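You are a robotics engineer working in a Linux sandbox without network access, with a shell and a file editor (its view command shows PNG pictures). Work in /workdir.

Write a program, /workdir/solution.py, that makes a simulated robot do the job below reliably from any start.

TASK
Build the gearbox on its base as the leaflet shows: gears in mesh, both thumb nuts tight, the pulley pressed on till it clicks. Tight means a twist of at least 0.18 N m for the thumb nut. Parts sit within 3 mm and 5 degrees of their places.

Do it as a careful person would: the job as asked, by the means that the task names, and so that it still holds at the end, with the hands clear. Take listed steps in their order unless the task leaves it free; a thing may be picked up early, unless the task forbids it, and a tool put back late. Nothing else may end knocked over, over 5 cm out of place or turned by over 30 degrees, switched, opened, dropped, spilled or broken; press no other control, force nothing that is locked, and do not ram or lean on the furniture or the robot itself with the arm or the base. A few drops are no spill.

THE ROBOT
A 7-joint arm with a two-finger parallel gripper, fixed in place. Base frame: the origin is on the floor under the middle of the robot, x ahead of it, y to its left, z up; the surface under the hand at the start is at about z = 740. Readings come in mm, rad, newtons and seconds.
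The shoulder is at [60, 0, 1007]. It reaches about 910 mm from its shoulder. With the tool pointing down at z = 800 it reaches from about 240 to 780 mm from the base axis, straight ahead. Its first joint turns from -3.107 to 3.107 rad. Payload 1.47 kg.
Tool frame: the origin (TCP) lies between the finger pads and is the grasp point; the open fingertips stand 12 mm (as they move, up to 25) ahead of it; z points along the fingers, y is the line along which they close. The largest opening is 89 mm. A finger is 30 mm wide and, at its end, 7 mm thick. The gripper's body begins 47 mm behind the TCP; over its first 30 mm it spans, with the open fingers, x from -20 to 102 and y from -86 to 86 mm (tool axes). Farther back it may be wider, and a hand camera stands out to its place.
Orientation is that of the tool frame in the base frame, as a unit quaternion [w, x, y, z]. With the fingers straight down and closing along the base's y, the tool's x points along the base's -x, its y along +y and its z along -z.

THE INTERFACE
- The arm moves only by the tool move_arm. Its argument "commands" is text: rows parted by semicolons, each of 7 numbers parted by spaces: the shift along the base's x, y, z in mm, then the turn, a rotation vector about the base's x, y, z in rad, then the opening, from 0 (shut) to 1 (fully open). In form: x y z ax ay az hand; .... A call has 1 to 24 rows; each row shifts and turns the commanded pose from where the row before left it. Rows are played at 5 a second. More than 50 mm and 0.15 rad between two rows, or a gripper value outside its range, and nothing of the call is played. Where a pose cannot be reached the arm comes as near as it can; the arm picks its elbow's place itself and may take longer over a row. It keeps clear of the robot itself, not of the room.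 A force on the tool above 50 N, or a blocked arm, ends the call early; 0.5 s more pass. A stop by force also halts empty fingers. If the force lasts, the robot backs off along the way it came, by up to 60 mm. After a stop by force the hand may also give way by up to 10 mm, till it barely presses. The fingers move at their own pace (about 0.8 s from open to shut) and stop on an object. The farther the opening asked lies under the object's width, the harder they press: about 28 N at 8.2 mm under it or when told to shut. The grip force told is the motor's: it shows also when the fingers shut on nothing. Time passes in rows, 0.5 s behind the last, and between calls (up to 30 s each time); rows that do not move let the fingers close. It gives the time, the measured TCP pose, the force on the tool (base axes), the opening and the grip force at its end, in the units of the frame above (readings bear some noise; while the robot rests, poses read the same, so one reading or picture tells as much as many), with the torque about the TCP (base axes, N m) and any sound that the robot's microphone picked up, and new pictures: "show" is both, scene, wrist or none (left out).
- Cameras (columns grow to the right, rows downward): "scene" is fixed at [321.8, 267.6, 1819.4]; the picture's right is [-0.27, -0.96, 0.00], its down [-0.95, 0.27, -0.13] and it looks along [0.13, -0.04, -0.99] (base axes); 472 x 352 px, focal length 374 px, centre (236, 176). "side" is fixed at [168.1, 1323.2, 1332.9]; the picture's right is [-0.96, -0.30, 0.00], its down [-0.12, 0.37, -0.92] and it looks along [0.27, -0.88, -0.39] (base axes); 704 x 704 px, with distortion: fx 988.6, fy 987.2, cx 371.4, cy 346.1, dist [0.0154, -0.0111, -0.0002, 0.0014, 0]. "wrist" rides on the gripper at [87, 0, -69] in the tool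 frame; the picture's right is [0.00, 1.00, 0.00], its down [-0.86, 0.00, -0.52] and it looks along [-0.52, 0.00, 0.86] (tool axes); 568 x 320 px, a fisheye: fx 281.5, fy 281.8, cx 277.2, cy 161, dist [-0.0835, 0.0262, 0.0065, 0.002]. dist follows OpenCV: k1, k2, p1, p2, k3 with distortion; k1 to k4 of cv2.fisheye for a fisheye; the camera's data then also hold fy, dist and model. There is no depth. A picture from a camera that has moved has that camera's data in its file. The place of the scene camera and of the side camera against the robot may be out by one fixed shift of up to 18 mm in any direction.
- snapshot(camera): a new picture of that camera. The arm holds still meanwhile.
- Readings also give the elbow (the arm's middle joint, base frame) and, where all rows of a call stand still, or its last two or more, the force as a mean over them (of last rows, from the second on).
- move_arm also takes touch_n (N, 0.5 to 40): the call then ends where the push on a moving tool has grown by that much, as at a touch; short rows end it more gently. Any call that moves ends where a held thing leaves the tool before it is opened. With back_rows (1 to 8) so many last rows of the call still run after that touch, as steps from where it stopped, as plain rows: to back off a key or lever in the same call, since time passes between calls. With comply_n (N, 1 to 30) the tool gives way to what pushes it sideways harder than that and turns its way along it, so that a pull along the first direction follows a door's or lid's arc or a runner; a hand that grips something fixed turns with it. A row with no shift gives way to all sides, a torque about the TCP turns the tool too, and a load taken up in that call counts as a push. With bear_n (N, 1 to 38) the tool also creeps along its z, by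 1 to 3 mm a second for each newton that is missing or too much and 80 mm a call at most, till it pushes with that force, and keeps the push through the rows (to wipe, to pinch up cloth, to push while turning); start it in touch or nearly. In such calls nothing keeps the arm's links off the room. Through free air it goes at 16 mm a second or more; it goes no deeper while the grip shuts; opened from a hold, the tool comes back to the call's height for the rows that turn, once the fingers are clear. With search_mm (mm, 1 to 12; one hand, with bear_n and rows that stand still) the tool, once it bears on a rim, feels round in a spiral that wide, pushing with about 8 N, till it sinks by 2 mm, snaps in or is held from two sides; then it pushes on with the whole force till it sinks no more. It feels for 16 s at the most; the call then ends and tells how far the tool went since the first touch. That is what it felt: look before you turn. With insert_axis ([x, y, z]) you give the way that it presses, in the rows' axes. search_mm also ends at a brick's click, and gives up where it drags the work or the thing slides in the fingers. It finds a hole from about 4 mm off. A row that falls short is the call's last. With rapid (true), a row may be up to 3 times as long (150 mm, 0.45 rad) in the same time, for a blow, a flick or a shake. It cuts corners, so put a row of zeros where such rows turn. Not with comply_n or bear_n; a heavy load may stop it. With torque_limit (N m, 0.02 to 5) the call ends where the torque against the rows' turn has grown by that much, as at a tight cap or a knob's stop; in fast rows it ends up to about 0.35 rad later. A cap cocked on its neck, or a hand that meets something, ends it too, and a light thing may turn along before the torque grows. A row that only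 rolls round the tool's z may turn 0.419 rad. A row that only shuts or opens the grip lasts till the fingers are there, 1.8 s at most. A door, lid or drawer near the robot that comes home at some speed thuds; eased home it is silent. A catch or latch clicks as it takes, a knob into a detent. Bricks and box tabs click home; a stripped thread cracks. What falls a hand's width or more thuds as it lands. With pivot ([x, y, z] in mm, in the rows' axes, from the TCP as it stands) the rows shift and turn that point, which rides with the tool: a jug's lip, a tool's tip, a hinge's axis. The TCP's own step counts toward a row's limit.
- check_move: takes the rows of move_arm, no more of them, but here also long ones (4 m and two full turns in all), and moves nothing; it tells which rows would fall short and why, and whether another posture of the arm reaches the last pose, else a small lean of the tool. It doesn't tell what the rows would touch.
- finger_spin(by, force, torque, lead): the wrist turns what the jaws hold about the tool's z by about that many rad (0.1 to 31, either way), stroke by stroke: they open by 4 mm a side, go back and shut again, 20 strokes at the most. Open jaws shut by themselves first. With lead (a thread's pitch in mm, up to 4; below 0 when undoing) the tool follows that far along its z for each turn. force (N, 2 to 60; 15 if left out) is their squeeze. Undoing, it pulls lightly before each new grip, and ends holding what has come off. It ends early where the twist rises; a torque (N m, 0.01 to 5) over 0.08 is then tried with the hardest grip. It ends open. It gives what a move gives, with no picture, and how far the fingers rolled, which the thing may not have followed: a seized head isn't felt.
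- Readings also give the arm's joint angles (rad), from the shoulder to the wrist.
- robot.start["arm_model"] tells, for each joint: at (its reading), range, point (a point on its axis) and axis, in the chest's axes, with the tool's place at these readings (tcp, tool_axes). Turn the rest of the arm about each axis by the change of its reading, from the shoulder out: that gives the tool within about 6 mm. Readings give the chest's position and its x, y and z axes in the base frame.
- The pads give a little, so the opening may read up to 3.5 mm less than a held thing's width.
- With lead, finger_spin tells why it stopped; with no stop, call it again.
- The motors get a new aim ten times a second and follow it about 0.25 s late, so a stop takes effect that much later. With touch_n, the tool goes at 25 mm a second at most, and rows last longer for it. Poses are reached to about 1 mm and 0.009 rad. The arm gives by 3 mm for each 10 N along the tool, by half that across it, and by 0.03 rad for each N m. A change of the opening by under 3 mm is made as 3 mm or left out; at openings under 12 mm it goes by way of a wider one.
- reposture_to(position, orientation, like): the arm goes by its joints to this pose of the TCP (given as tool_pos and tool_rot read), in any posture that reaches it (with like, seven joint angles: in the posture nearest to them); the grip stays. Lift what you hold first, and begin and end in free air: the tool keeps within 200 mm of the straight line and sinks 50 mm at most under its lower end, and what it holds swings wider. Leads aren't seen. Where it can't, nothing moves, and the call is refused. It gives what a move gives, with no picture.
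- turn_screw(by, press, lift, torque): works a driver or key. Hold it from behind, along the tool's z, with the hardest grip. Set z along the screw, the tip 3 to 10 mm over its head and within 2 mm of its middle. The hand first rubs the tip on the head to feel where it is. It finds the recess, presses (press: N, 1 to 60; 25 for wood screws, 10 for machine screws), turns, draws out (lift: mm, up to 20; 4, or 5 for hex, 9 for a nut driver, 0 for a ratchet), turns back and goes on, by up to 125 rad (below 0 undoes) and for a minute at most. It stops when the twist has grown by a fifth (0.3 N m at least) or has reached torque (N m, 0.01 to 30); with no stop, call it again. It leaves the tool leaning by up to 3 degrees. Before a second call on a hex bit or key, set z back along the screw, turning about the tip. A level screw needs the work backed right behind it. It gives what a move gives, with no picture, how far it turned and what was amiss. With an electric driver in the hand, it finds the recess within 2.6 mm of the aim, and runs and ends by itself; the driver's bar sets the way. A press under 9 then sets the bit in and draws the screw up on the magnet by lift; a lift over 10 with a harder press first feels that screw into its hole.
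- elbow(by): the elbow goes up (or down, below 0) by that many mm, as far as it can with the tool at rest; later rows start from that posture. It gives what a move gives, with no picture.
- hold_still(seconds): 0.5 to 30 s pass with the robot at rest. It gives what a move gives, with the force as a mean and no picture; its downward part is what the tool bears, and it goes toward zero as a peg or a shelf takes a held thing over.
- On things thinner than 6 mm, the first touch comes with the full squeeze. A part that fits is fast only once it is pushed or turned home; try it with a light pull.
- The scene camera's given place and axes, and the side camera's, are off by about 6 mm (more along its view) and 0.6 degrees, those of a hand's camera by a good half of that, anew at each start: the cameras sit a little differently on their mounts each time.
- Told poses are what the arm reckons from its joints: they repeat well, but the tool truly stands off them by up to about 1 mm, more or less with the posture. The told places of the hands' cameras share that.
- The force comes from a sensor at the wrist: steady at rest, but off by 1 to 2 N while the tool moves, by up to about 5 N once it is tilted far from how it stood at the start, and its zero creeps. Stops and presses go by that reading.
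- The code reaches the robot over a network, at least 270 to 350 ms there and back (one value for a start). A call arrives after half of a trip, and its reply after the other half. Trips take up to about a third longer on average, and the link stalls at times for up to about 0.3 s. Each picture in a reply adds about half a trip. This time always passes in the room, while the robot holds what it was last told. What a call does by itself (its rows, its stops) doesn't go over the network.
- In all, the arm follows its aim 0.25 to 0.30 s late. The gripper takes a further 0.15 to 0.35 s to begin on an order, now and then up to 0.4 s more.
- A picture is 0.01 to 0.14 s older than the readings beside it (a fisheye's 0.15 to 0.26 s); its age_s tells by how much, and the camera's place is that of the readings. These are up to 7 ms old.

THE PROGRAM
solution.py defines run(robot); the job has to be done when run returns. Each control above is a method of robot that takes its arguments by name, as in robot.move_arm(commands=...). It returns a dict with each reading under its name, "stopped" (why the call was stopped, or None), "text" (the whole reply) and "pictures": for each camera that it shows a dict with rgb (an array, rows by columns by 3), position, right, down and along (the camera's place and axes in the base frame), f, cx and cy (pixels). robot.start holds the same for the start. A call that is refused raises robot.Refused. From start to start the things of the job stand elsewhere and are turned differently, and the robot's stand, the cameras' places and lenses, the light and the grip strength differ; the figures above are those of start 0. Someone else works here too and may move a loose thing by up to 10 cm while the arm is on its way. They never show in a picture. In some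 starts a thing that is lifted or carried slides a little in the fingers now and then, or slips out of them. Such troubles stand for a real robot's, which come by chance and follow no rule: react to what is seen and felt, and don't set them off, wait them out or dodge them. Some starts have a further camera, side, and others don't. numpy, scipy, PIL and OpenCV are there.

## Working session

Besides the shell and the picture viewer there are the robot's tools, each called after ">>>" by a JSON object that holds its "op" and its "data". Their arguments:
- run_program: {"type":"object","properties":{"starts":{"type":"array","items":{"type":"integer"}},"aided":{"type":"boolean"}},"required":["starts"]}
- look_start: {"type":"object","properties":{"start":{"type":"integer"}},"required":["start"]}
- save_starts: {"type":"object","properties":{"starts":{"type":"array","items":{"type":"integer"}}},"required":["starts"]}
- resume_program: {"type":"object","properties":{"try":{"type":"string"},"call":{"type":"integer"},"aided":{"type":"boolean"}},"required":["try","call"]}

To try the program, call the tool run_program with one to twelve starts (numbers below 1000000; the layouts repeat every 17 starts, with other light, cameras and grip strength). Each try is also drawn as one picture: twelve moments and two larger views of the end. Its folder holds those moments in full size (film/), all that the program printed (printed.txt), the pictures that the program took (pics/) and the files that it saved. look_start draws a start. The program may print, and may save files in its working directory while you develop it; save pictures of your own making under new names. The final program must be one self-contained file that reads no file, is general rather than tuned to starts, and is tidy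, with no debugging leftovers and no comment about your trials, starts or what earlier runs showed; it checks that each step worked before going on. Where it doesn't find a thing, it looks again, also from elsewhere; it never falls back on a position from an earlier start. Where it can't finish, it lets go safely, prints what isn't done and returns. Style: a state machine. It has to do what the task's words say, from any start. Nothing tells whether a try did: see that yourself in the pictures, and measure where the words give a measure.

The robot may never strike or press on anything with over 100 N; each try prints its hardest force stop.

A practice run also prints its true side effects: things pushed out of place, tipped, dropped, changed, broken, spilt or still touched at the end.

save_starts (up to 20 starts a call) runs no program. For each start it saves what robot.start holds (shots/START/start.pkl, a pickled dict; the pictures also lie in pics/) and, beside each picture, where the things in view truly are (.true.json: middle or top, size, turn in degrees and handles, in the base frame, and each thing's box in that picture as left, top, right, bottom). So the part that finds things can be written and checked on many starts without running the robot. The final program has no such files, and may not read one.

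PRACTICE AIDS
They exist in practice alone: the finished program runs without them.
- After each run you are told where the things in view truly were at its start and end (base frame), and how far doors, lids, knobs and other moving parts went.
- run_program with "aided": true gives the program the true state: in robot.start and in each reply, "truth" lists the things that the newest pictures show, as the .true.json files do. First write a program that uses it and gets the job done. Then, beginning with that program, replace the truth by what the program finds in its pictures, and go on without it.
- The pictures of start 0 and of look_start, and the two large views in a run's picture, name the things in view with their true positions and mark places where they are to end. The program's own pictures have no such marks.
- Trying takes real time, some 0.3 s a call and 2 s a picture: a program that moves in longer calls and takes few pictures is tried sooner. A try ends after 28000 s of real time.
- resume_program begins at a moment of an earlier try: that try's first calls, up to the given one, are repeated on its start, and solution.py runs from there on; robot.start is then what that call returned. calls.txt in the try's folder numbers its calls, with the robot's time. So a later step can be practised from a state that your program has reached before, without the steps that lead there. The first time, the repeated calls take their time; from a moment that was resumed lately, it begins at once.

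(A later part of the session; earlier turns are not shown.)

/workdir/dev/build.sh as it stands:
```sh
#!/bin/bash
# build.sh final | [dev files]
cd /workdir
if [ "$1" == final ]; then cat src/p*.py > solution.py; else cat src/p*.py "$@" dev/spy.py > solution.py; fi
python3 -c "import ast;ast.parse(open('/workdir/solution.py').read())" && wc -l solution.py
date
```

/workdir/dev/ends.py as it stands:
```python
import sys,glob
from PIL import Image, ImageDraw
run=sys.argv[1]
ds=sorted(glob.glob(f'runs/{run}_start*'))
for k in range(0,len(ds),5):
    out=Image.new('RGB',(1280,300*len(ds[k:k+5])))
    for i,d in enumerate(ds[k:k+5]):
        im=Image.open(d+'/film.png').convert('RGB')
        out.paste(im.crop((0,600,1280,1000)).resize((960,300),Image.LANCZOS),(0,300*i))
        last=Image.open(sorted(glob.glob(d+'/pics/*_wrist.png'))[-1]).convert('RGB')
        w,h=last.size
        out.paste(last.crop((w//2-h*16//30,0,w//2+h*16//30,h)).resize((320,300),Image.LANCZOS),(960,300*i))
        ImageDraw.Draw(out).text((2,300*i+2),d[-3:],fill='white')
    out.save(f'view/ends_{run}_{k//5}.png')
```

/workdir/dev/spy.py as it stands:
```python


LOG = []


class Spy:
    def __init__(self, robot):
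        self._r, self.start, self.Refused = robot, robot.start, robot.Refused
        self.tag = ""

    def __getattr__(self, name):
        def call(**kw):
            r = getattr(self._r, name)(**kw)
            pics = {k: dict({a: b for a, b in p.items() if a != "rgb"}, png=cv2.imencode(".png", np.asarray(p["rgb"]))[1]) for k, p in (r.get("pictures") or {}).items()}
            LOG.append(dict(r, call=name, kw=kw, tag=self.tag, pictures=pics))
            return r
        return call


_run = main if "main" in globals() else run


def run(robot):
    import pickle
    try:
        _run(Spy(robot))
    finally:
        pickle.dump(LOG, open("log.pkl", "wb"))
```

>>> {"op": "resume_program", "data": {"try": "035_start247", "call": 242, "aided": true}}

```text
start 247: the program ran to its end; ended at 915 s after 47 calls; force stops 0; side effects: none; picture: runs/039_start247/film.png
truly, at the start (base frame, mm): flange bearing middle [473.0, 397.0, 746.0], turned -160.0 degrees; flange bearing middle [413.0, 251.0, 757.0], turned 152.0 degrees; flange bearing middle [407.0, 353.0, 757.0], turned 94.0 degrees; flange bearing middle [470.0, 266.0, 757.0], turned -89.0 degrees; flange bearing middle [596.0, 380.0, 749.0], turned -89.0 degrees; flange bearing middle [475.0, 171.0, 757.0], turned 165.0 degrees; pinion shaft middle [529.0, 374.0, 779.0], turned 97.0 degrees; plain shaft middle [594.0, 268.0, 787.0], turned -89.0 degrees; hex shaft middle [595.0, 208.0, 794.0], turned -89.0 degrees; double gear middle [430.0, -182.0, 763.0], turned -90.0 degrees; wide spacer middle [438.0, -328.0, 757.0], turned -86.0 degrees; output gear middle [576.0, -371.0, 752.0], turned -175.0 degrees; narrow spacer middle [592.0, -272.0, 757.0], turned -21.0 degrees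; long standoff middle [578.0, -135.0, 775.0], turned 160.0 degrees; long standoff middle [592.0, -206.0, 775.0], turned -90.0 degrees; bearing plate middle [520.0, -230.0, 764.0], turned -90.0 degrees
truly, at the end (base frame, mm): flange bearing middle [535.0, 59.0, 764.0], turned 179.0 degrees; flange bearing middle [413.0, 251.0, 757.0], turned 152.0 degrees; flange bearing middle [478.0, 24.0, 752.0], turned 84.0 degrees; flange bearing middle [535.0, 20.0, 764.0], turned -87.0 degrees; flange bearing middle [596.0, 380.0, 749.0], turned -89.0 degrees; flange bearing middle [535.0, -18.0, 764.0], turned 165.0 degrees; pinion shaft middle [535.0, 59.0, 797.0], turned 100.0 degrees; plain shaft middle [535.0, 20.0, 793.0], turned -86.0 degrees; hex shaft middle [535.0, -18.0, 800.0], turned 167.0 degrees; double gear middle [535.0, 20.0, 784.0], turned 16.0 degrees; wide spacer middle [535.0, -18.0, 778.0], turned -129.0 degrees; output gear middle [535.0, -18.0, 796.0], turned 165.0 degrees; narrow spacer middle [535.0, 20.0, 802.0], turned 146.0 degrees; long standoff middle [578.0, -135.0, 775.0], turned 160.0 degrees; long standoff middle [592.0, -206.0, 775.0], turned -90.0 degrees; bearing plate middle [520.0, -230.0, 764.0], turned -90.0 degrees
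Not done: long standoff not fitted, long standoff not fitted, bearing plate not fitted, flange bearing not fitted, flange bearing not fitted, flange bearing not fitted, thumb nut not fitted, thumb nut not fitted, pulley not fitted.
```

```bash
cd /workdir && cut -c1-200 runs/039_start247/trace.txt; cat src/p1_geometry.py
```

```text
  753 #0    9 choose     ->REVIEW output gear [  40.9 -390.9  -10. ] T0 s0.70 J3 0.5  
  760 #2    9 review     ->INSPEC dbase [-0.1  0.3  0. ]/0.87 pinion:0.73 narrow:0.10  
  766 #4    8 inspect    ->SEARCH z 35.0 s0.23 views 3  
  775 #7    8 search     ->CHOOSE missing [] flange be:0.70T16 flange be:0.70T154  
  804 #16   8 choose     ->REVIEW narrow spacer [  9.5 -62.3   6. ] T0 s0.82 J3 -0.2  cpu8
  804 #16   8 review     ->MEASUR dbase [ 0.2 -0.1  0. ]/0.87   
  819 #18   8 measure    ->APPROA narrow spacer [  9.4 -62.5   6. ] T0 s0.85 c8.5 w14 sl10 h60 t10 o18.0 True |true [-0.3  0.3  0. ] T0  cpu8
  828 #20   8 approach   ->GRASP shift [0.1 0.1 0. ] 0.83/T1/z761.7 0.83/T0/z762.0  
  840 #21   8 grasp      ->CARRY opening 13.9 F[-0.7 -0.2 -0.3]  
  845 #24   8 carry      ->ALIGN   
  849 #25   8 align      ->INSERT dheld [0. 0. 0.] dbase [-0.1 -0.4  0. ]/0.81 turn 0.0 [-0.   0.1 -0.1]-0/0.58 [-0.   0.   0.1]-0/0.57 |true [-0.4  0.2  0.1] T1  
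  849 #25   8 insert     ->RELEAS h 34.0/34.0 F[0.  0.2 0. ] off[0. 0. 0.] turn 0.0 stops 0  
  855 #26   8 release    ->VERIFY   
  860 #29   8 verify     ->ADVANC z -0.7 s0.51 views 0 |true [0.2 0.2 0. ] T0  
  860 #29   8 advance    ->CHOOSE   
  860 #29   9 choose     ->REVIEW output gear [  40.9 -390.7  -10. ] T0 s0.70 J3 -0.2  
  860 #29   9 review     ->MEASUR dbase [0.1 0.1 0. ]/0.86 pinion:0.89 narrow:0.58 wide s:0.52  
  865 #31   9 measure    ->APPROA output gear [  41.  -390.7  -10. ] T0 s0.87 c0.8 w22 sl0 h70 t0 o32.0 True |true [ 0.1 -0.2  0. ] T0  
  873 #33   9 approach   ->GRASP shift [ 0.1 -0.1  0. ] 0.88/T0/z740.0 0.88/T0/z740.0  
  878 #34   9 grasp      ->CARRY opening 22.0 F[ 0.  -0.1 -0.5]  
  883 #37   9 carry      ->ALIGN   
  888 #38   9 align      ->INSERT dheld [0. 0. 0.] dbase [0.2 0.3 0. ]/0.82 turn 1.1 [ 0.  -0.   0.2]0/0.63 [ 0.  -0.   0.4]0/0.65 |true [-0.2 -0.1 -0.8] T0  
  888 #38   9 insert     ->MESH h 36.3/22.0 F[-0.6  0.2  0.5] off[0. 0. 0.] turn 1.1 stops 1  
  895 #39   9 mesh       ->INSERT h 35.1/22.0 F[-0.3  0.1 -0.2] off[0. 0. 0.] turn -40.4 stops 0  
  902 #41   9 insert     ->RELEAS h 22.0/22.0 F[-0.2  0.2  0.5] off[0. 0. 0.] turn -40.4 stops 0  
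  906 #42   9 release    ->VERIFY   
  912 #45   9 verify     ->ADVANC z -0.5 s0.74 views 0 |true [0.1 0.3 0. ] T0  
  912 #45   9 advance    ->CHOOSE   
  912 #45   10 finish    ->END   
END 47 calls [] 9 left
"""Builds the gearbox of the leaflet with the wrist camera and the wrist force sensor.

Lengths are in mm, angles in rad, forces in N. A tool pose is a TCP position, a heading (the
compass direction of the camera side of the hand) and a pitch (0 with the fingers straight down).
"""
import contextlib
import itertools
import math
from collections import Counter
from dataclasses import dataclass, field, replace
from enum import Enum, auto
from functools import cached_property, lru_cache

import cv2
import numpy as np
from scipy.optimize import minimize
from scipy.spatial.transform import Rotation

# ---------------------------------------------------------------- geometry

X, Y, UP = np.eye(3)
ORIGIN = np.zeros(3)
DEG = math.pi / 180
TABLE_Z = 740.0


def vec(*values):
    return np.array(values, float)


def norm(v):
    return np.linalg.norm(v, axis=-1)


def unit(v):
    return v / (np.linalg.norm(v, axis=-1, keepdims=True) + 1e-12)


def dot(a, b):
    return np.sum(a * b, -1)


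def rot(rotation_vector):
    return Rotation.from_rotvec(rotation_vector).as_matrix()


def rotvec(matrix):
    return Rotation.from_matrix(matrix).as_rotvec()


def wrap(angle, period=2 * math.pi):
    return (angle + period / 2) % period - period / 2


def compass(angle):
    """Level unit vectors at these angles from the x axis."""
    return np.stack([np.cos(angle), np.sin(angle), np.zeros_like(angle, float)], -1)


def bearing_of(v):
    return math.atan2(v[1], v[0])


def swing(a, b):
    """The shortest rotation that takes the direction a to the direction b."""
    axis = np.cross(a, b)
    if norm(axis) < 1e-9:
        axis = 1e-9 * np.cross(a, (1.0, 0.1, 0.0))
    return rot(axis / norm(axis) * math.atan2(norm(axis), a @ b))


def disc(radius):
    return cv2.getStructuringElement(cv2.MORPH_ELLIPSE, (2 * round(radius) + 1,) * 2)


def grid(*ranges):
    return np.stack(np.meshgrid(*ranges, indexing="ij"), -1).reshape(-1, len(ranges)).astype(float)


@dataclass(frozen=True, eq=False)
class Frame:
    """A rigid pose: an origin, and axes as columns."""
    p: np.ndarray
    R: np.ndarray = field(default_factory=lambda: np.eye(3))

    def out(self, local):
        return np.asarray(local, float) @ self.R.T + self.p

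    def into(self, world):
        return (np.asarray(world, float) - self.p) @ self.R

    def __matmul__(self, other):
        return Frame(self.out(other.p), self.R @ other.R)

    def inverse(self):
        return Frame(-self.p @ self.R, self.R.T)

    def moved(self, shift=(0, 0, 0), turn=(0, 0, 0), pivot=None):
        turned, pivot = rot(turn), self.p if pivot is None else pivot
        return Frame(pivot + turned @ (self.p - pivot) + shift, turned @ self.R)

    @property
    def axis(self):
        return self.R[:, 2]

    @cached_property
    def tilt(self):
        return math.acos(np.clip(self.R[2, 2], -1, 1))

    @property
    def yaw(self):
        return bearing_of(self.R[:, 0])


# ---------------------------------------------------------------- the hand and its camera

FULL_OPENING = 88.8
CAMERA_PITCH = 0.5436
NOMINAL_MOUNT = Frame(vec(86.7, 0, -69.3), rot((0, -CAMERA_PITCH, 0)) @ rot((0, 0, math.pi / 2)))


def tool_axes(heading, pitch=0.0):
    x = math.cos(pitch) * compass(heading) + math.sin(pitch) * UP
    z = math.sin(pitch) * compass(heading) - math.cos(pitch) * UP
    return np.column_stack([x, np.cross(z, x), z])


def tip_reach(opening):
    """How far the fingertips, which swing on 55 mm links, stand ahead of the TCP."""
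    return math.sqrt(55.0 ** 2 - (opening / 2 - 9.0) ** 2) - 29.9


def finger_boxes(opening):
    """One finger as boxes (low corner, high corner) in the tool frame; the other is its mirror."""
    pad, tip = opening / 2, tip_reach(opening)
    return np.array([[(-16, pad, tip - 40), (16, pad + 6.5, tip)],
                     [(-10, pad + 6.5, tip - 40), (10, pad + 13, tip - 8)],
                     [(-14, pad + 2, tip - 70), (14, pad + 17, tip - 40)],
                     [(-12, pad + 17, tip - 80), (12, pad + 34, tip - 48)],
                     [(-8, pad + 34, tip - 95), (8, min(pad + 51, 87), tip - 57)]])


def corners(box):
    return grid(*np.transpose(box))


class View:
    """A wrist picture with its fisheye model, its pose and the pixels that the fingers leave free."""

    def __init__(self, picture, tool, opening, mount):
        self.smooth = cv2.GaussianBlur(np.asarray(picture["rgb"], np.float32), (0, 0), 0.6)
        self.focal = vec(picture["f"], picture["fy"])
        self.centre = vec(picture["cx"], picture["cy"])
        self.dist = np.asarray(picture["dist"], float)
        self.tool, self.camera = tool, tool @ mount
        self.colours, self.unexplained = {}, {}
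        self.size = self.smooth.shape[:2]
        fingers = [tool.out(corners(box) * (1, side, 1)) for box in finger_boxes(opening) for side in (-1, 1)]
        lens = self.camera.out(circle(170, 100, spacing=20)[0])
        self.free = self.silhouette([lens]) & ~self.silhouette(fingers, grow=2)

    def project(self, points):
        q = self.camera.into(points)
        off_axis = np.hypot(q[..., 0], q[..., 1]) + 1e-9
        angle = np.arctan2(off_axis, q[..., 2])
        return q[..., :2] * (angle * self._stretch(angle) / off_axis)[..., None] * self.focal + self.centre

    def _stretch(self, angle):
        k, s = self.dist, np.minimum(angle, 1.4) ** 2
        return 1 + s * (k[0] + s * (k[1] + s * (k[2] + s * k[3])))

    def _rays(self, pixels):
        xy = (np.asarray(pixels, float) - self.centre) / self.focal
        radius = angle = norm(xy) + 1e-9
        for _ in range(5):
            angle = radius / self._stretch(angle)
        return np.concatenate([xy * (np.sin(angle) / radius)[..., None], np.cos(angle)[..., None]], -1)

    def on_level(self, pixels, z):
        ray = self._rays(pixels) @ self.camera.R.T
        return self.camera.p + ray * ((z - self.camera.p[2]) / np.minimum(ray[..., 2], -0.05))[..., None]

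    def silhouette(self, solids, grow=0):
        """The pixels covered by these convex point sets."""
        mask = np.zeros(self.size, np.uint8)
        for solid in solids:
            hull = cv2.convexHull(np.round(self.project(solid) * 16).astype(np.int32))
            cv2.fillConvexPoly(mask, hull, 1, shift=4)
        return (cv2.dilate(mask, np.ones((2 * grow + 1,) * 2, np.uint8)) if grow else mask) > 0

    def beside(self, solids, grow):
        """The pixels that show none of these solids."""
        return ~self.silhouette([solid for solid in solids if self.camera.into(solid)[:, 2].min() > 20], grow)

    def hide(self, solids, grow):
        self.free = self.free & self.beside(solids, grow)

    def lookup(self, mask, pixels):
        """The mask's values at these pixels; zero beyond the picture."""
        column, row = np.moveaxis(np.round(pixels).astype(int), -1, 0)
        inside = (row >= 2) & (row < self.size[0] - 2) & (column >= 2) & (column < self.size[1] - 2)
        return mask[row * inside, column * inside] * inside

    def sees(self, points):
        return self.lookup(self.free, self.project(points))

    def sample(self, pixels):
        """Colours at a two-dimensional array of pixels."""
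        return cv2.remap(self.smooth, pixels.astype(np.float32), None, cv2.INTER_CUBIC, borderMode=cv2.BORDER_REPLICATE)

    @cached_property
    def edges(self):
        """For each of twelve directions, how near (0 to 255) each pixel is to an edge that runs that way."""
        dx, dy = (cv2.Sobel(self.smooth, -1, *order) / 4 for order in ((1, 0), (0, 1)))
        xx, yy, xy = np.sum(dx * dx, -1), np.sum(dy * dy, -1), np.sum(dx * dy, -1)
        power, normal = np.hypot(xx - yy, 2 * xy), np.arctan2(2 * xy, xx - yy) / 2
        rows, columns = np.indices(self.size, np.float32)
        beside = [cv2.remap(power, columns + side * np.cos(normal), rows + side * np.sin(normal), cv2.INTER_LINEAR) for side in (-1, 1)]
        clear = (power >= np.maximum(*beside)) * power / (power + (4 + 0.04 * norm(self.smooth)) ** 2)
        layers = [clear * np.exp(-(wrap(normal - (k + 6) * 15 * DEG, math.pi) / (20 * DEG)) ** 2) for k in range(12)]
        return np.array([255 * cv2.GaussianBlur(cv2.dilate(layer, disc(1)), (0, 0), 0.8) * self.free for layer in layers], np.uint8)


# ---------------------------------------------------------------- fitting outlines to pictures

def match_edges(view, points, tangents, blur):
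    """Looks across each model edge for a picture edge within about `blur` pixels.

    Gives for each point its sensitivity (pixels across the edge per mm of motion), the pixels it is
    off by and a weight from 0 to 1 for how clear the edge is.
    """
    across = unit(np.cross(points - view.camera.p, tangents))
    pixels, ahead, aside = view.project(np.stack([points, points + 0.1 * tangents, points + 0.1 * across]))
    along = unit(ahead - pixels)
    normal = along[:, ::-1] * (1, -1)
    sensitivity = across * (10 * np.sum((aside - pixels) * normal, 1))[:, None]
    steps = np.arange(-math.ceil(5 * blur) - 3, math.ceil(5 * blur) + 4) / 2
    line = pixels[:, None] + steps[:, None] * normal[:, None]
    left, right = (view.sample(line + side * along[:, None]) for side in (-0.5, 0.5))
    profile = (left + right) / 2
    strength = norm(profile[:, 2:] - profile[:, :-2])
    strength = np.maximum(strength - 0.7 * norm(left - right)[:, 1:-1], 0)
    before, peak, after = strength[:, :-2], strength[:, 1:-1], strength[:, 2:]
    place = steps[2:-2] + 0.25 * (after - before) / np.maximum(2 * peak - before - after, 1e-3)
    floor = 3 + 0.04 * norm(profile[:, 2:-2])
    clear = ((peak >= before) & (peak > after)) * peak ** 2 / (peak ** 2 + floor ** 2)
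    vote = clear * np.exp(-0.5 * np.minimum((place / blur) ** 2, 50))
    best = np.arange(len(points)), np.argmax(vote * np.sqrt(peak), 1)
    return sensitivity, np.where(vote[best] > 0, place[best], 0), vote[best]


def visible_outline(shape, pose, view):
    points, tangents = shape.outline(pose.into(view.camera.p))
    points, tangents = pose.out(points), tangents @ pose.R.T
    seen = view.sees(points)
    return points[seen], tangents[seen]


def sweep(shape, pose, views, shifts):
    """Tries all these small level shifts; gives the best pose and the share of its outline that lies on edges."""
    votes, count = np.zeros(len(shifts)), 5
    for view in views:
        points, tangents = visible_outline(shape, pose, view)
        pixels, ahead, *nudged = view.project(np.stack([points, points + 0.1 * tangents, points + X, points + Y]))
        direction = np.round(np.arctan2(*(ahead - pixels).T[::-1]) / (15 * DEG)).astype(int) % 12
        column, row = (np.clip(np.c_[(nudged - pixels)[..., i].T, pixels[:, i] + 0.5] @ np.c_[shifts[:, :2], np.ones(len(shifts))].T,
                               0, view.size[1 - i] - 1).astype(np.int32) for i in (0, 1))
        votes += view.edges[direction[:, None], row, column].sum(0)
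        count += len(points)
    return pose.moved(shifts[votes.argmax()]), votes.max() / 255 / count


def fit_pose(shape, pose, views, freedom, blurs=(3, 2.2, 1.5, 1, 0.8, 0.8)):
    """Moves the pose till the shape's outline lies on the pictures' edges.

    The columns of `freedom` are the allowed motions (shift, turn), each as large as it is likely to
    be. Gives the pose and the share of the outline that found an edge.
    """
    amount, score = np.zeros(freedom.shape[1]), 0.0
    for blur in blurs:
        rows, offsets, weights = [], [], []
        pivot = pose.out(shape.middle)
        for view in views:
            points, tangents = visible_outline(shape, pose, view)
            if len(points):
                sensitivity, offset, weight = match_edges(view, points, tangents, blur)
                rows.append(np.hstack([sensitivity, np.cross(points - pivot, sensitivity)]) @ freedom)
                offsets.append(offset)
                weights.append(weight)
        if not rows:
            return pose, 0.0
        rows, offsets, weights = np.vstack(rows), np.hstack(offsets), np.hstack(weights)
        step = np.linalg.solve(rows.T * weights @ rows + np.eye(len(amount)), rows.T @ (weights * offsets) - amount)
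        amount += step
        pose = pose.moved(*np.split(freedom @ step, 2), pivot)
        score = weights.sum() / (len(weights) + 5)
    return pose, score


def freedoms(shifts=(), turns=()):
    return np.array([np.r_[s, 0, 0, 0] for s in shifts] + [np.r_[0, 0, 0, t] for t in turns], float).T


def circle(radius, height, centre=(0, 0), spacing=2.0):
    angles = np.linspace(0, 2 * math.pi, max(16, int(2 * math.pi * radius / spacing)), endpoint=False)
    return radius * compass(angles) + (*centre, height), compass(angles + math.pi / 2)


def segment(a, b, spacing=2.0):
    a, b = vec(*a), vec(*b)
    count = max(1, int(norm(b - a) / spacing))
    return a + np.outer((np.arange(count) + 0.5) / count, b - a), np.tile(unit(b - a), (count, 1))


def rectangle(x0, x1, y0, y1, height, corner=1.0, spacing=3.0):
    return ([segment((x, y0 + corner, height), (x, y1 - corner, height), spacing) for x in (x0, x1)]
            + [segment((x0 + corner, y, height), (x1 - corner, y, height), spacing / 2) for y in (y0, y1)])


def cylinder(radius, low, high, centre=(0, 0)):
    return np.vstack([circle(radius, height, centre, spacing=6)[0] for height in (low, high)])


def joined(edges):
    return tuple(np.vstack(side) for side in zip(*edges))
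```

```bash
cd /workdir && export OMP_NUM_THREADS=1 OPENBLAS_NUM_THREADS=1 && cp -r src bak/src_n && dev/build.sh final && python3 dev/names.py | grep -v "unused local" | cut -c1-80; grep -n "open(\|truth\|pickle\|print(" solution.py; cp solution.py bak/solution_n.py; free -m | head -2
```

```text
2121 solution.py
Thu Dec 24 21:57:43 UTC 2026
unused globals ['run']
unread attrs set() uncalled {'choose', 'search', 'grasp', '__matmul__', 'hop', '
1588:            print(f"Not done: {', '.join(undone)}.")
1590:            print(f"The gearbox is built: the nuts took {min(self.twists):.2f} and {max(self.twists):.2f} N m, and the pulley clicked.")
1592:            print(f"On the way: {', '.join(self.mishaps)}.")
               total        used        free      shared  buff/cache   available
Mem:            3984         344        3653          13         221        3640
```

>>> {"op": "run_program", "data": {"starts": [310,311,312,313,314,315,316,317,318,319], "aided": false}}

```text
start 310: the program ran to its end; ended at 1314 s after 335 calls; force stops 0; side effects: none; picture: runs/040_start310/film.png
truly, at the start (base frame, mm): flange bearing middle [482.0, 550.0, 746.0], turned 29.0 degrees; flange bearing middle [539.0, 537.0, 746.0], turned -43.0 degrees; flange bearing middle [652.0, 550.0, 746.0], turned -106.0 degrees; flange bearing middle [518.0, 420.0, 757.0], turned -90.0 degrees; flange bearing middle [456.0, 434.0, 757.0], turned -33.0 degrees; flange bearing middle [581.0, 354.0, 757.0], turned -134.0 degrees; pinion shaft middle [642.0, 480.0, 791.0], turned -90.0 degrees; plain shaft middle [642.0, 420.0, 787.0], turned -90.0 degrees; hex shaft middle [642.0, 360.0, 794.0], turned -90.0 degrees; double gear middle [480.0, -32.0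, 763.0], turned -90.0 degrees; wide spacer middle [629.0, -204.0, 746.0], turned -41.0 degrees; output gear middle [466.0, -210.0, 752.0], turned 26.0 degrees; narrow spacer middle [642.0, -104.0, 757.0], turned -90.0 degrees; long standoff middle [642.0, -8.0, 775.0], turned -90.0 degrees; long standoff middle [456.0, 51.0, 747.0], turned 1.0 degrees; bearing plate middle [570.0, -80.0, 764.0], turned -90.0 degrees
truly, at the end (base frame, mm): flange bearing middle [584.0, 208.0, 817.0], turned 28.0 degrees; flange bearing middle [584.0, 170.0, 817.0], turned -42.0 degrees; flange bearing middle [584.0, 131.0, 817.0], turned -78.0 degrees; flange bearing middle [584.0, 208.0, 764.0], turned -90.0 degrees; flange bearing middle [584.0, 170.0, 764.0], turned -35.0 degrees; flange bearing middle [584.0, 131.0, 764.0], turned -96.0 degrees; pinion shaft middle [584.0, 208.0, 797.0], turned -60.0 degrees; plain shaft middle [584.0, 170.0, 793.0], turned -58.0 degrees; hex shaft middle [584.0, 131.0, 800.0], turned 124.0 degrees; double gear middle [584.0, 170.0, 784.0], turned -91.0 degrees; wide spacer middle [584.0, 131.0, 778.0], turned 177.0 degrees; output gear middle [584.0, 131.0, 796.0], turned 7.0 degrees; narrow spacer middle [584.0, 170.0, 802.0], turned -89.0 degrees; long standoff middle [584.0, 250.0, 786.0], turned -90.0 degrees; long standoff middle [584.0, 90.0, 786.0], turned -33.0 degrees; bearing plate middle [584.0, 170.0, 813.0], turned -91.0 degrees
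The gearbox is built: the nuts took 0.22 and 0.23 N m, and the pulley clicked.

start 311: the program ran to its end; ended at 1313 s after 339 calls; force stops 0; side effects: none; picture: runs/040_start311/film.png
truly, at the start (base frame, mm): flange bearing middle [599.0, 399.0, 757.0], turned -15.0 degrees; flange bearing middle [534.0, 415.0, 757.0], turned -79.0 degrees; flange bearing middle [465.0, 351.0, 757.0], turned -85.0 degrees; flange bearing middle [523.0, 356.0, 757.0], turned -85.0 degrees; flange bearing middle [470.0, 292.0, 757.0], turned -85.0 degrees; flange bearing middle [528.0, 296.0, 757.0], turned -85.0 degrees; pinion shaft middle [482.0, 403.0, 790.0], turned 130.0 degrees; plain shaft middle [647.0, 366.0, 787.0], turned -85.0 degrees; hex shaft middle [651.0, 306.0, 794.0], turned -85.0 degrees; double gear middle [471.0, -31.0, 763.0], turned 61.0 degrees; wide spacer middle [569.0, -284.0, 746.0], turned -61.0 degrees; output gear middle [490.0, -226.0, 763.0], turned -141.0 degrees; narrow spacer middle [619.0, -148.0, 757.0], turned 169.0 degrees; long standoff middle [504.0, -147.0, 775.0], turned 25.0 degrees; long standoff middle [639.0, -5.0, 747.0], turned -6.0 degrees; bearing plate middle [570.0, -130.0, 764.0], turned -90.0 degrees
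truly, at the end (base frame, mm): flange bearing middle [584.0, 82.0, 764.0], turned 64.0 degrees; flange bearing middle [584.0, 82.0, 817.0], turned -80.0 degrees; flange bearing middle [584.0, 159.0, 817.0], turned -85.0 degrees; flange bearing middle [584.0, 120.0, 764.0], turned -85.0 degrees; flange bearing middle [584.0, 120.0, 817.0], turned -85.0 degrees; flange bearing middle [584.0, 159.0, 764.0], turned -86.0 degrees; pinion shaft middle [584.0, 159.0, 797.0], turned 130.0 degrees; plain shaft middle [584.0, 120.0, 793.0], turned -85.0 degrees; hex shaft middle [584.0, 82.0, 800.0], turned -166.0 degrees; double gear middle [584.0, 120.0, 784.0], turned 72.0 degrees; wide spacer middle [584.0, 82.0, 778.0], turned -132.0 degrees; output gear middle [584.0, 82.0, 796.0], turned -166.0 degrees; narrow spacer middle [584.0, 121.0, 802.0], turned -100.0 degrees; long standoff middle [584.0, 200.0, 786.0], turned 25.0 degrees; long standoff middle [584.0, 40.0, 786.0], turned -13.0 degrees; bearing plate middle [584.0, 120.0, 813.0], turned -90.0 degrees
The gearbox is built: the nuts took 0.20 and 0.23 N m, and the pulley clicked.

start 312: the program ran to its end; ended at 1229 s after 322 calls; force stops 0; side effects: none; picture: runs/040_start312/film.png
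truly, at the start (base frame, mm): flange bearing middle [635.0, 453.0, 746.0], turned -145.0 degrees; flange bearing middle [588.0, 278.0, 757.0], turned -79.0 degrees; flange bearing middle [460.0, 320.0, 757.0], turned -90.0 degrees; flange bearing middle [581.0, 331.0, 757.0], turned 89.0 degrees; flange bearing middle [535.0, 248.0, 757.0], turned -152.0 degrees; flange bearing middle [494.0, 456.0, 746.0], turned 161.0 degrees; pinion shaft middle [642.0, 380.0, 791.0], turned -90.0 degrees; plain shaft middle [642.0, 320.0, 787.0], turned -90.0 degrees; hex shaft middle [642.0, 260.0, 794.0], turned -90.0 degrees; double gear middle [456.0, -116.0, 763.0], turned -30.0 degrees; wide spacer middle [702.0, -301.0, 746.0], turned 50.0 degrees; output gear middle [466.0, -264.0, 763.0], turned 6.0 degrees; narrow spacer middle [642.0, -204.0, 757.0], turned -90.0 degrees; long standoff middle [642.0, -108.0, 775.0], turned -90.0 degrees; long standoff middle [642.0, -156.0, 775.0], turned -90.0 degrees; bearing plate middle [570.0, -180.0, 764.0], turned -90.0 degrees
truly, at the end (base frame, mm): flange bearing middle [585.0, 32.0, 817.0], turned -126.0 degrees; flange bearing middle [585.0, 32.0, 764.0], turned -21.0 degrees; flange bearing middle [585.0, 109.0, 817.0], turned -89.0 degrees; flange bearing middle [585.0, 109.0, 764.0], turned 39.0 degrees; flange bearing middle [585.0, 71.0, 817.0], turned -152.0 degrees; flange bearing middle [585.0, 71.0, 764.0], turned 162.0 degrees; pinion shaft middle [585.0, 109.0, 797.0], turned -88.0 degrees; plain shaft middle [585.0, 71.0, 793.0], turned -89.0 degrees; hex shaft middle [585.0, 32.0, 800.0], turned -123.0 degrees; double gear middle [585.0, 71.0, 784.0], turned -35.0 degrees; wide spacer middle [585.0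, 32.0, 778.0], turned 2.0 degrees; output gear middle [585.0, 32.0, 796.0], turned -6.0 degrees; narrow spacer middle [585.0, 71.0, 802.0], turned -89.0 degrees; long standoff middle [585.0, -9.0, 786.0], turned -90.0 degrees; long standoff middle [585.0, 150.0, 786.0], turned -90.0 degrees; bearing plate middle [585.0, 71.0, 813.0], turned -90.0 degrees
The gearbox is built: the nuts took 0.23 and 0.23 N m, and the pulley clicked.

start 313: the program ran to its end; ended at 1365 s after 370 calls; force stops 0; side effects: none; picture: runs/040_start313/film.png
truly, at the start (base frame, mm): flange bearing middle [518.0, 348.0, 746.0], turned -72.0 degrees; flange bearing middle [586.0, 346.0, 746.0], turned -94.0 degrees; flange bearing middle [546.0, 227.0, 757.0], turned -116.0 degrees; flange bearing middle [634.0, 344.0, 746.0], turned 59.0 degrees; flange bearing middle [602.0, 225.0, 757.0], turned -19.0 degrees; flange bearing middle [515.0, 292.0, 757.0], turned -126.0 degrees; pinion shaft middle [701.0, 121.0, 790.0], turned 75.0 degrees; plain shaft middle [692.0, 220.0, 787.0], turned -90.0 degrees; hex shaft middle [692.0, 160.0, 794.0], turned -90.0 degrees; double gear middle [506.0, -226.0, 763.0], turned -68.0 degrees; wide spacer middle [587.0, -417.0, 746.0], turned -157.0 degrees; output gear middle [704.0, -416.0, 752.0], turned -65.0 degrees; narrow spacer middle [671.0, -309.0, 757.0], turned 20.0 degrees; long standoff middle [703.0, -215.0, 775.0], turned -173.0 degrees; long standoff middle [692.0, -256.0, 775.0], turned -90.0 degrees; bearing plate middle [620.0, -280.0, 764.0], turned -90.0 degrees
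truly, at the end (base frame, mm): flange bearing middle [635.0, 9.0, 764.0], turned -72.0 degrees; flange bearing middle [634.0, -30.0, 817.0], turned -94.0 degrees; flange bearing middle [635.0, -30.0, 764.0], turned -117.0 degrees; flange bearing middle [635.0, -68.0, 817.0], turned 56.0 degrees; flange bearing middle [634.0, 9.0, 817.0], turned -20.0 degrees; flange bearing middle [635.0, -68.0, 764.0], turned -126.0 degrees; pinion shaft middle [635.0, 9.0, 797.0], turned 75.0 degrees; plain shaft middle [635.0, -30.0, 793.0], turned -90.0 degrees; hex shaft middle [635.0, -68.0, 800.0], turned -133.0 degrees; double gear middle [634.0, -30.0, 784.0], turned -56.0 degrees; wide spacer middle [635.0, -68.0, 778.0], turned 179.0 degrees; output gear middle [635.0, -68.0, 796.0], turned -134.0 degrees; narrow spacer middle [634.0, -30.0, 802.0], turned 100.0 degrees; long standoff middle [634.0, -109.0, 786.0], turned -53.0 degrees; long standoff middle [635.0, 50.0, 786.0], turned -90.0 degrees; bearing plate middle [635.0, -29.0, 813.0], turned -90.0 degrees
The gearbox is built: the nuts took 0.22 and 0.25 N m, and the pulley clicked.
On the way: output gear slipped out.

start 314: the program ran to its end; ended at 1318 s after 340 calls; force stops 0; side effects: none; picture: runs/040_start314/film.png
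truly, at the start (base frame, mm): flange bearing middle [638.0, 238.0, 757.0], turned -137.0 degrees; flange bearing middle [588.0, 257.0, 757.0], turned -176.0 degrees; flange bearing middle [642.0, 329.0, 757.0], turned -94.0 degrees; flange bearing middle [576.0, 163.0, 752.0], turned 47.0 degrees; flange bearing middle [526.0, 247.0, 757.0], turned -96.0 degrees; flange bearing middle [518.0, 295.0, 757.0], turned 164.0 degrees; pinion shaft middle [692.0, 330.0, 791.0], turned -90.0 degrees; plain shaft middle [692.0, 270.0, 787.0], turned -90.0 degrees; hex shaft middle [692.0, 210.0, 794.0], turned -90.0 degrees; double gear middle [520.0, -137.0, 763.0], turned -127.0 degrees; wide spacer middle [714.0, -355.0, 746.0], turned -6.0 degrees; output gear middle [597.0, -383.0, 752.0], turned 44.0 degrees; narrow spacer middle [672.0, -141.0, 757.0], turned -104.0 degrees; long standoff middle [514.0, -236.0, 775.0], turned -175.0 degrees; long standoff middle [680.0, -195.0, 775.0], turned -93.0 degrees; bearing plate middle [607.0, -216.0, 764.0], turned -93.0 degrees
truly, at the end (base frame, mm): flange bearing middle [634.0, 21.0, 817.0], turned -137.0 degrees; flange bearing middle [635.0, 59.0, 764.0], turned -177.0 degrees; flange bearing middle [635.0, 21.0, 764.0], turned -144.0 degrees; flange bearing middle [634.0, -18.0, 817.0], turned 63.0 degrees; flange bearing middle [634.0, -18.0, 764.0], turned -103.0 degrees; flange bearing middle [635.0, 59.0, 817.0], turned 163.0 degrees; pinion shaft middle [635.0, 59.0, 797.0], turned -59.0 degrees; plain shaft middle [635.0, 21.0, 793.0], turned -91.0 degrees; hex shaft middle [634.0, -18.0, 800.0], turned 30.0 degrees; double gear middle [634.0, 21.0, 784.0], turned -134.0 degrees; wide spacer middle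 [635.0, -18.0, 778.0], turned -123.0 degrees; output gear middle [634.0, -18.0, 796.0], turned 29.0 degrees; narrow spacer middle [635.0, 21.0, 802.0], turned 24.0 degrees; long standoff middle [635.0, 100.0, 786.0], turned -165.0 degrees; long standoff middle [634.0, -60.0, 786.0], turned -93.0 degrees; bearing plate middle [634.0, 21.0, 813.0], turned -90.0 degrees
The gearbox is built: the nuts took 0.23 and 0.23 N m, and the pulley clicked.

start 315: the program ran to its end; ended at 1302 s after 356 calls; force stops 0; side effects: none; picture: runs/040_start315/film.png
truly, at the start (base frame, mm): flange bearing middle [473.0, 397.0, 746.0], turned -160.0 degrees; flange bearing middle [413.0, 251.0, 757.0], turned 152.0 degrees; flange bearing middle [407.0, 353.0, 757.0], turned 94.0 degrees; flange bearing middle [470.0, 266.0, 757.0], turned -89.0 degrees; flange bearing middle [596.0, 380.0, 749.0], turned -89.0 degrees; flange bearing middle [475.0, 171.0, 757.0], turned 165.0 degrees; pinion shaft middle [529.0, 374.0, 779.0], turned 97.0 degrees; plain shaft middle [594.0, 268.0, 787.0], turned -89.0 degrees; hex shaft middle [595.0, 208.0, 794.0], turned -89.0 degrees; double gear middle [430.0, -182.0, 763.0], turned -90.0 degrees; wide spacer middle [438.0, -328.0, 757.0], turned -86.0 degrees; output gear middle [576.0, -371.0, 752.0], turned -175.0 degrees; narrow spacer middle [592.0, -272.0, 757.0], turned -21.0 degrees; long standoff middle [578.0, -135.0, 775.0], turned 160.0 degrees; long standoff middle [592.0, -206.0, 775.0], turned -90.0 degrees; bearing plate middle [520.0, -230.0, 764.0], turned -90.0 degrees
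truly, at the end (base frame, mm): flange bearing middle [535.0, 59.0, 764.0], turned 178.0 degrees; flange bearing middle [535.0, 20.0, 817.0], turned 152.0 degrees; flange bearing middle [535.0, 20.0, 764.0], turned 94.0 degrees; flange bearing middle [535.0, -18.0, 764.0], turned -89.0 degrees; flange bearing middle [535.0, -18.0, 817.0], turned -93.0 degrees; flange bearing middle [535.0, 59.0, 817.0], turned 165.0 degrees; pinion shaft middle [535.0, 59.0, 797.0], turned 97.0 degrees; plain shaft middle [535.0, 20.0, 793.0], turned -89.0 degrees; hex shaft middle [535.0, -18.0, 800.0], turned -91.0 degrees; double gear middle [535.0, 20.0, 784.0], turned -81.0 degrees; wide spacer middle [535.0, -19.0, 778.0], turned -68.0 degrees; output gear middle [535.0, -18.0, 796.0], turned -150.0 degrees; narrow spacer middle [535.0, 20.0, 802.0], turned 159.0 degrees; long standoff middle [534.0, -59.0, 786.0], turned -60.0 degrees; long standoff middle [535.0, 100.0, 786.0], turned -81.0 degrees; bearing plate middle [535.0, 20.0, 813.0], turned -90.0 degrees
The gearbox is built: the nuts took 0.23 and 0.23 N m, and the pulley clicked.
On the way: thumb nut slipped out, thumb nut slipped out.

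start 316: the program ran to its end; ended at 1605 s after 430 calls; force stops 0; side effects: none; picture: runs/040_start316/film.png
truly, at the start (base frame, mm): flange bearing middle [460.0, 330.0, 757.0], turned -90.0 degrees; flange bearing middle [597.0, 380.0, 751.0], turned -135.0 degrees; flange bearing middle [460.0, 270.0, 757.0], turned -90.0 degrees; flange bearing middle [586.0, 222.0, 757.0], turned -179.0 degrees; flange bearing middle [456.0, 164.0, 753.0], turned 70.0 degrees; flange bearing middle [518.0, 210.0, 757.0], turned -90.0 degrees; pinion shaft middle [470.0, 378.0, 779.0], turned -98.0 degrees; plain shaft middle [642.0, 270.0, 787.0], turned -90.0 degrees; hex shaft middle [642.0, 210.0, 794.0], turned -90.0 degrees; double gear middle [468.0, -147.0, 763.0], turned -110.0 degrees; wide spacer middle [459.0, -348.0, 749.0], turned 179.0 degrees; output gear middle [388.0, -302.0, 752.0], turned 177.0 degrees; narrow spacer middle [642.0, -254.0, 757.0], turned -90.0 degrees; long standoff middle [469.0, -251.0, 775.0], turned 168.0 degrees; long standoff middle [642.0, -206.0, 775.0], turned -90.0 degrees; bearing plate middle [570.0, -230.0, 764.0], turned -90.0 degrees
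truly, at the end (base frame, mm): flange bearing middle [584.0, 20.0, 764.0], turned -90.0 degrees; flange bearing middle [584.0, 20.0, 817.0], turned -138.0 degrees; flange bearing middle [584.0, 59.0, 817.0], turned -90.0 degrees; flange bearing middle [584.0, 59.0, 764.0], turned -119.0 degrees; flange bearing middle [584.0, -18.0, 817.0], turned -110.0 degrees; flange bearing middle [584.0, -18.0, 764.0], turned -90.0 degrees; pinion shaft middle [584.0, 59.0, 797.0], turned -98.0 degrees; plain shaft middle [584.0, 20.0, 793.0], turned -95.0 degrees; hex shaft middle [584.0, -18.0, 800.0], turned -127.0 degrees; double gear middle [584.0, 20.0, 784.0], turned -116.0 degrees; wide spacer middle [584.0, -19.0, 778.0], turned -5.0 degrees; output gear middle [584.0, -18.0, 796.0], turned 172.0 degrees; narrow spacer middle [584.0, 20.0, 802.0], turned -80.0 degrees; long standoff middle [584.0, 100.0, 786.0], turned -172.0 degrees; long standoff middle [584.0, -60.0, 786.0], turned -105.0 degrees; bearing plate middle [584.0, 20.0, 813.0], turned -90.0 degrees
The gearbox is built: the nuts took 0.20 and 0.20 N m, and the pulley clicked.
On the way: hex shaft slipped out, thumb nut slipped out.

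start 317: the program ran to its end; ended at 1525 s after 401 calls; force stops 0; side effects: none; picture: runs/040_start317/film.png
truly, at the start (base frame, mm): flange bearing middle [564.0, 402.0, 746.0], turned 171.0 degrees; flange bearing middle [470.0, 196.0, 757.0], turned 117.0 degrees; flange bearing middle [552.0, 330.0, 757.0], turned 47.0 degrees; flange bearing middle [632.0, 400.0, 746.0], turned 78.0 degrees; flange bearing middle [560.0, 279.0, 757.0], turned 3.0 degrees; flange bearing middle [509.0, 259.0, 757.0], turned -91.0 degrees; pinion shaft middle [576.0, 322.0, 767.0], turned -69.0 degrees; plain shaft middle [642.0, 270.0, 787.0], turned -90.0 degrees; hex shaft middle [642.0, 210.0, 794.0], turned -90.0 degrees; double gear middle [434.0, -251.0, 763.0], turned -30.0 degrees; wide spacer middle [674.0, -334.0, 746.0], turned 51.0 degrees; output gear middle [444.0, -347.0, 758.0], turned 98.0 degrees; narrow spacer middle [621.0, -252.0, 757.0], turned -91.0 degrees; long standoff middle [623.0, -156.0, 775.0], turned -91.0 degrees; long standoff middle [622.0, -204.0, 775.0], turned -91.0 degrees; bearing plate middle [550.0, -226.0, 764.0], turned -91.0 degrees
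truly, at the end (base frame, mm): flange bearing middle [585.0, -19.0, 764.0], turned 162.0 degrees; flange bearing middle [585.0, 58.0, 817.0], turned 117.0 degrees; flange bearing middle [585.0, 20.0, 817.0], turned 47.0 degrees; flange bearing middle [585.0, -18.0, 817.0], turned 78.0 degrees; flange bearing middle [585.0, 58.0, 764.0], turned 3.0 degrees; flange bearing middle [585.0, 20.0, 764.0], turned -92.0 degrees; pinion shaft middle [585.0, 59.0, 797.0], turned 76.0 degrees; plain shaft middle [585.0, 20.0, 793.0], turned -91.0 degrees; hex shaft middle [585.0, -18.0, 800.0], turned -44.0 degrees; double gear middle [584.0, 20.0, 784.0], turned -17.0 degrees; wide spacer middle [585.0, -19.0, 778.0], turned 176.0 degrees; output gear middle [585.0, -18.0, 796.0], turned -108.0 degrees; narrow spacer middle [584.0, 20.0, 802.0], turned -83.0 degrees; long standoff middle [584.0, 100.0, 786.0], turned -91.0 degrees; long standoff middle [585.0, -60.0, 786.0], turned -91.0 degrees; bearing plate middle [585.0, 20.0, 813.0], turned -90.0 degrees
The gearbox is built: the nuts took 0.20 and 0.22 N m, and the pulley clicked.
On the way: thumb nut not gripped, thumb nut not gripped.

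start 318: the program ran to its end; ended at 1404 s after 330 calls; force stops 0; side effects: none; picture: runs/040_start318/film.png
truly, at the start (base frame, mm): flange bearing middle [657.0, 316.0, 757.0], turned -90.0 degrees; flange bearing middle [514.0, 396.0, 746.0], turned -136.0 degrees; flange bearing middle [516.0, 267.0, 757.0], turned -92.0 degrees; flange bearing middle [591.0, 322.0, 757.0], turned -43.0 degrees; flange bearing middle [539.0, 160.0, 753.0], turned 1.0 degrees; flange bearing middle [573.0, 206.0, 757.0], turned -92.0 degrees; pinion shaft middle [574.0, 371.0, 779.0], turned 93.0 degrees; plain shaft middle [698.0, 262.0, 787.0], turned -92.0 degrees; hex shaft middle [697.0, 202.0, 794.0], turned -92.0 degrees; double gear middle [513.0, -162.0, 763.0], turned 124.0 degrees; wide spacer middle [630.0, -367.0, 746.0], turned 80.0 degrees; output gear middle [489.0, -287.0, 763.0], turned 95.0 degrees; narrow spacer middle [571.0, -239.0, 757.0], turned -85.0 degrees; long standoff middle [692.0, -132.0, 775.0], turned -118.0 degrees; long standoff middle [692.0, -206.0, 775.0], turned -90.0 degrees; bearing plate middle [620.0, -230.0, 764.0], turned -90.0 degrees
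truly, at the end (base frame, mm): flange bearing middle [634.0, 20.0, 764.0], turned -10.0 degrees; flange bearing middle [634.0, 59.0, 817.0], turned -136.0 degrees; flange bearing middle [634.0, 59.0, 764.0], turned -92.0 degrees; flange bearing middle [634.0, 20.0, 817.0], turned -43.0 degrees; flange bearing middle [634.0, -18.0, 817.0], turned 178.0 degrees; flange bearing middle [634.0, -18.0, 764.0], turned -90.0 degrees; pinion shaft middle [634.0, 59.0, 797.0], turned 94.0 degrees; plain shaft middle [634.0, 20.0, 793.0], turned -93.0 degrees; hex shaft middle [634.0, -18.0, 800.0], turned -152.0 degrees; double gear middle [634.0, 21.0, 784.0], turned 129.0 degrees; wide spacer middle [634.0, -18.0, 778.0], turned 42.0 degrees; output gear middle [634.0, -18.0, 796.0], turned 86.0 degrees; narrow spacer middle [634.0, 21.0, 802.0], turned -6.0 degrees; long standoff middle [634.0, -60.0, 786.0], turned -119.0 degrees; long standoff middle [635.0, 100.0, 786.0], turned -80.0 degrees; bearing plate middle [634.0, 20.0, 813.0], turned -90.0 degrees
The gearbox is built: the nuts took 0.20 and 0.22 N m, and the pulley clicked.

start 319: the program ran to its end; ended at 1281 s after 338 calls; force stops 0; side effects: none; picture: runs/040_start319/film.png
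truly, at the start (base frame, mm): flange bearing middle [494.0, 324.0, 757.0], turned 74.0 degrees; flange bearing middle [495.0, 404.0, 746.0], turned -23.0 degrees; flange bearing middle [460.0, 270.0, 757.0], turned -90.0 degrees; flange bearing middle [561.0, 295.0, 757.0], turned 178.0 degrees; flange bearing middle [460.0, 210.0, 757.0], turned -90.0 degrees; flange bearing middle [518.0, 210.0, 757.0], turned -90.0 degrees; pinion shaft middle [642.0, 330.0, 791.0], turned -90.0 degrees; plain shaft middle [642.0, 270.0, 787.0], turned -90.0 degrees; hex shaft middle [642.0, 210.0, 794.0], turned -90.0 degrees; double gear middle [478.0, -168.0, 763.0], turned -94.0 degrees; wide spacer middle [430.0, -372.0, 746.0], turned -8.0 degrees; output gear middle [690.0, -334.0, 752.0], turned -104.0 degrees; narrow spacer middle [634.0, -251.0, 757.0], turned -94.0 degrees; long standoff middle [641.0, -155.0, 775.0], turned -94.0 degrees; long standoff middle [633.0, -190.0, 775.0], turned -42.0 degrees; bearing plate middle [564.0, -222.0, 764.0], turned -94.0 degrees
truly, at the end (base frame, mm): flange bearing middle [585.0, 59.0, 764.0], turned 136.0 degrees; flange bearing middle [585.0, -18.0, 764.0], turned -24.0 degrees; flange bearing middle [585.0, 20.0, 817.0], turned -90.0 degrees; flange bearing middle [585.0, 20.0, 764.0], turned 177.0 degrees; flange bearing middle [585.0, -18.0, 817.0], turned -90.0 degrees; flange bearing middle [585.0, 59.0, 817.0], turned -90.0 degrees; pinion shaft middle [585.0, 59.0, 797.0], turned -97.0 degrees; plain shaft middle [585.0, 20.0, 793.0], turned -89.0 degrees; hex shaft middle [585.0, -18.0, 800.0], turned -123.0 degrees; double gear middle [585.0, 20.0, 784.0], turned -87.0 degrees; wide spacer middle [585.0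, -18.0, 778.0], turned -9.0 degrees; output gear middle [585.0, -18.0, 796.0], turned -64.0 degrees; narrow spacer middle [585.0, 20.0, 802.0], turned -82.0 degrees; long standoff middle [585.0, -60.0, 786.0], turned -95.0 degrees; long standoff middle [584.0, 100.0, 786.0], turned 118.0 degrees; bearing plate middle [585.0, 20.0, 813.0], turned -90.0 degrees
The gearbox is built: the nuts took 0.24 and 0.24 N m, and the pulley clicked.
```

```bash
cd /workdir && cmp solution.py bak/solution_n.py && echo same && python3 dev/ends.py 040 && ls -la view/ends_040_*
```

```text
same
-rw-r--r-- 1 agent agent 2577393 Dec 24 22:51 view/ends_040_0.png
-rw-r--r-- 1 agent agent 2631597 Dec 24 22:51 view/ends_040_1.png
```

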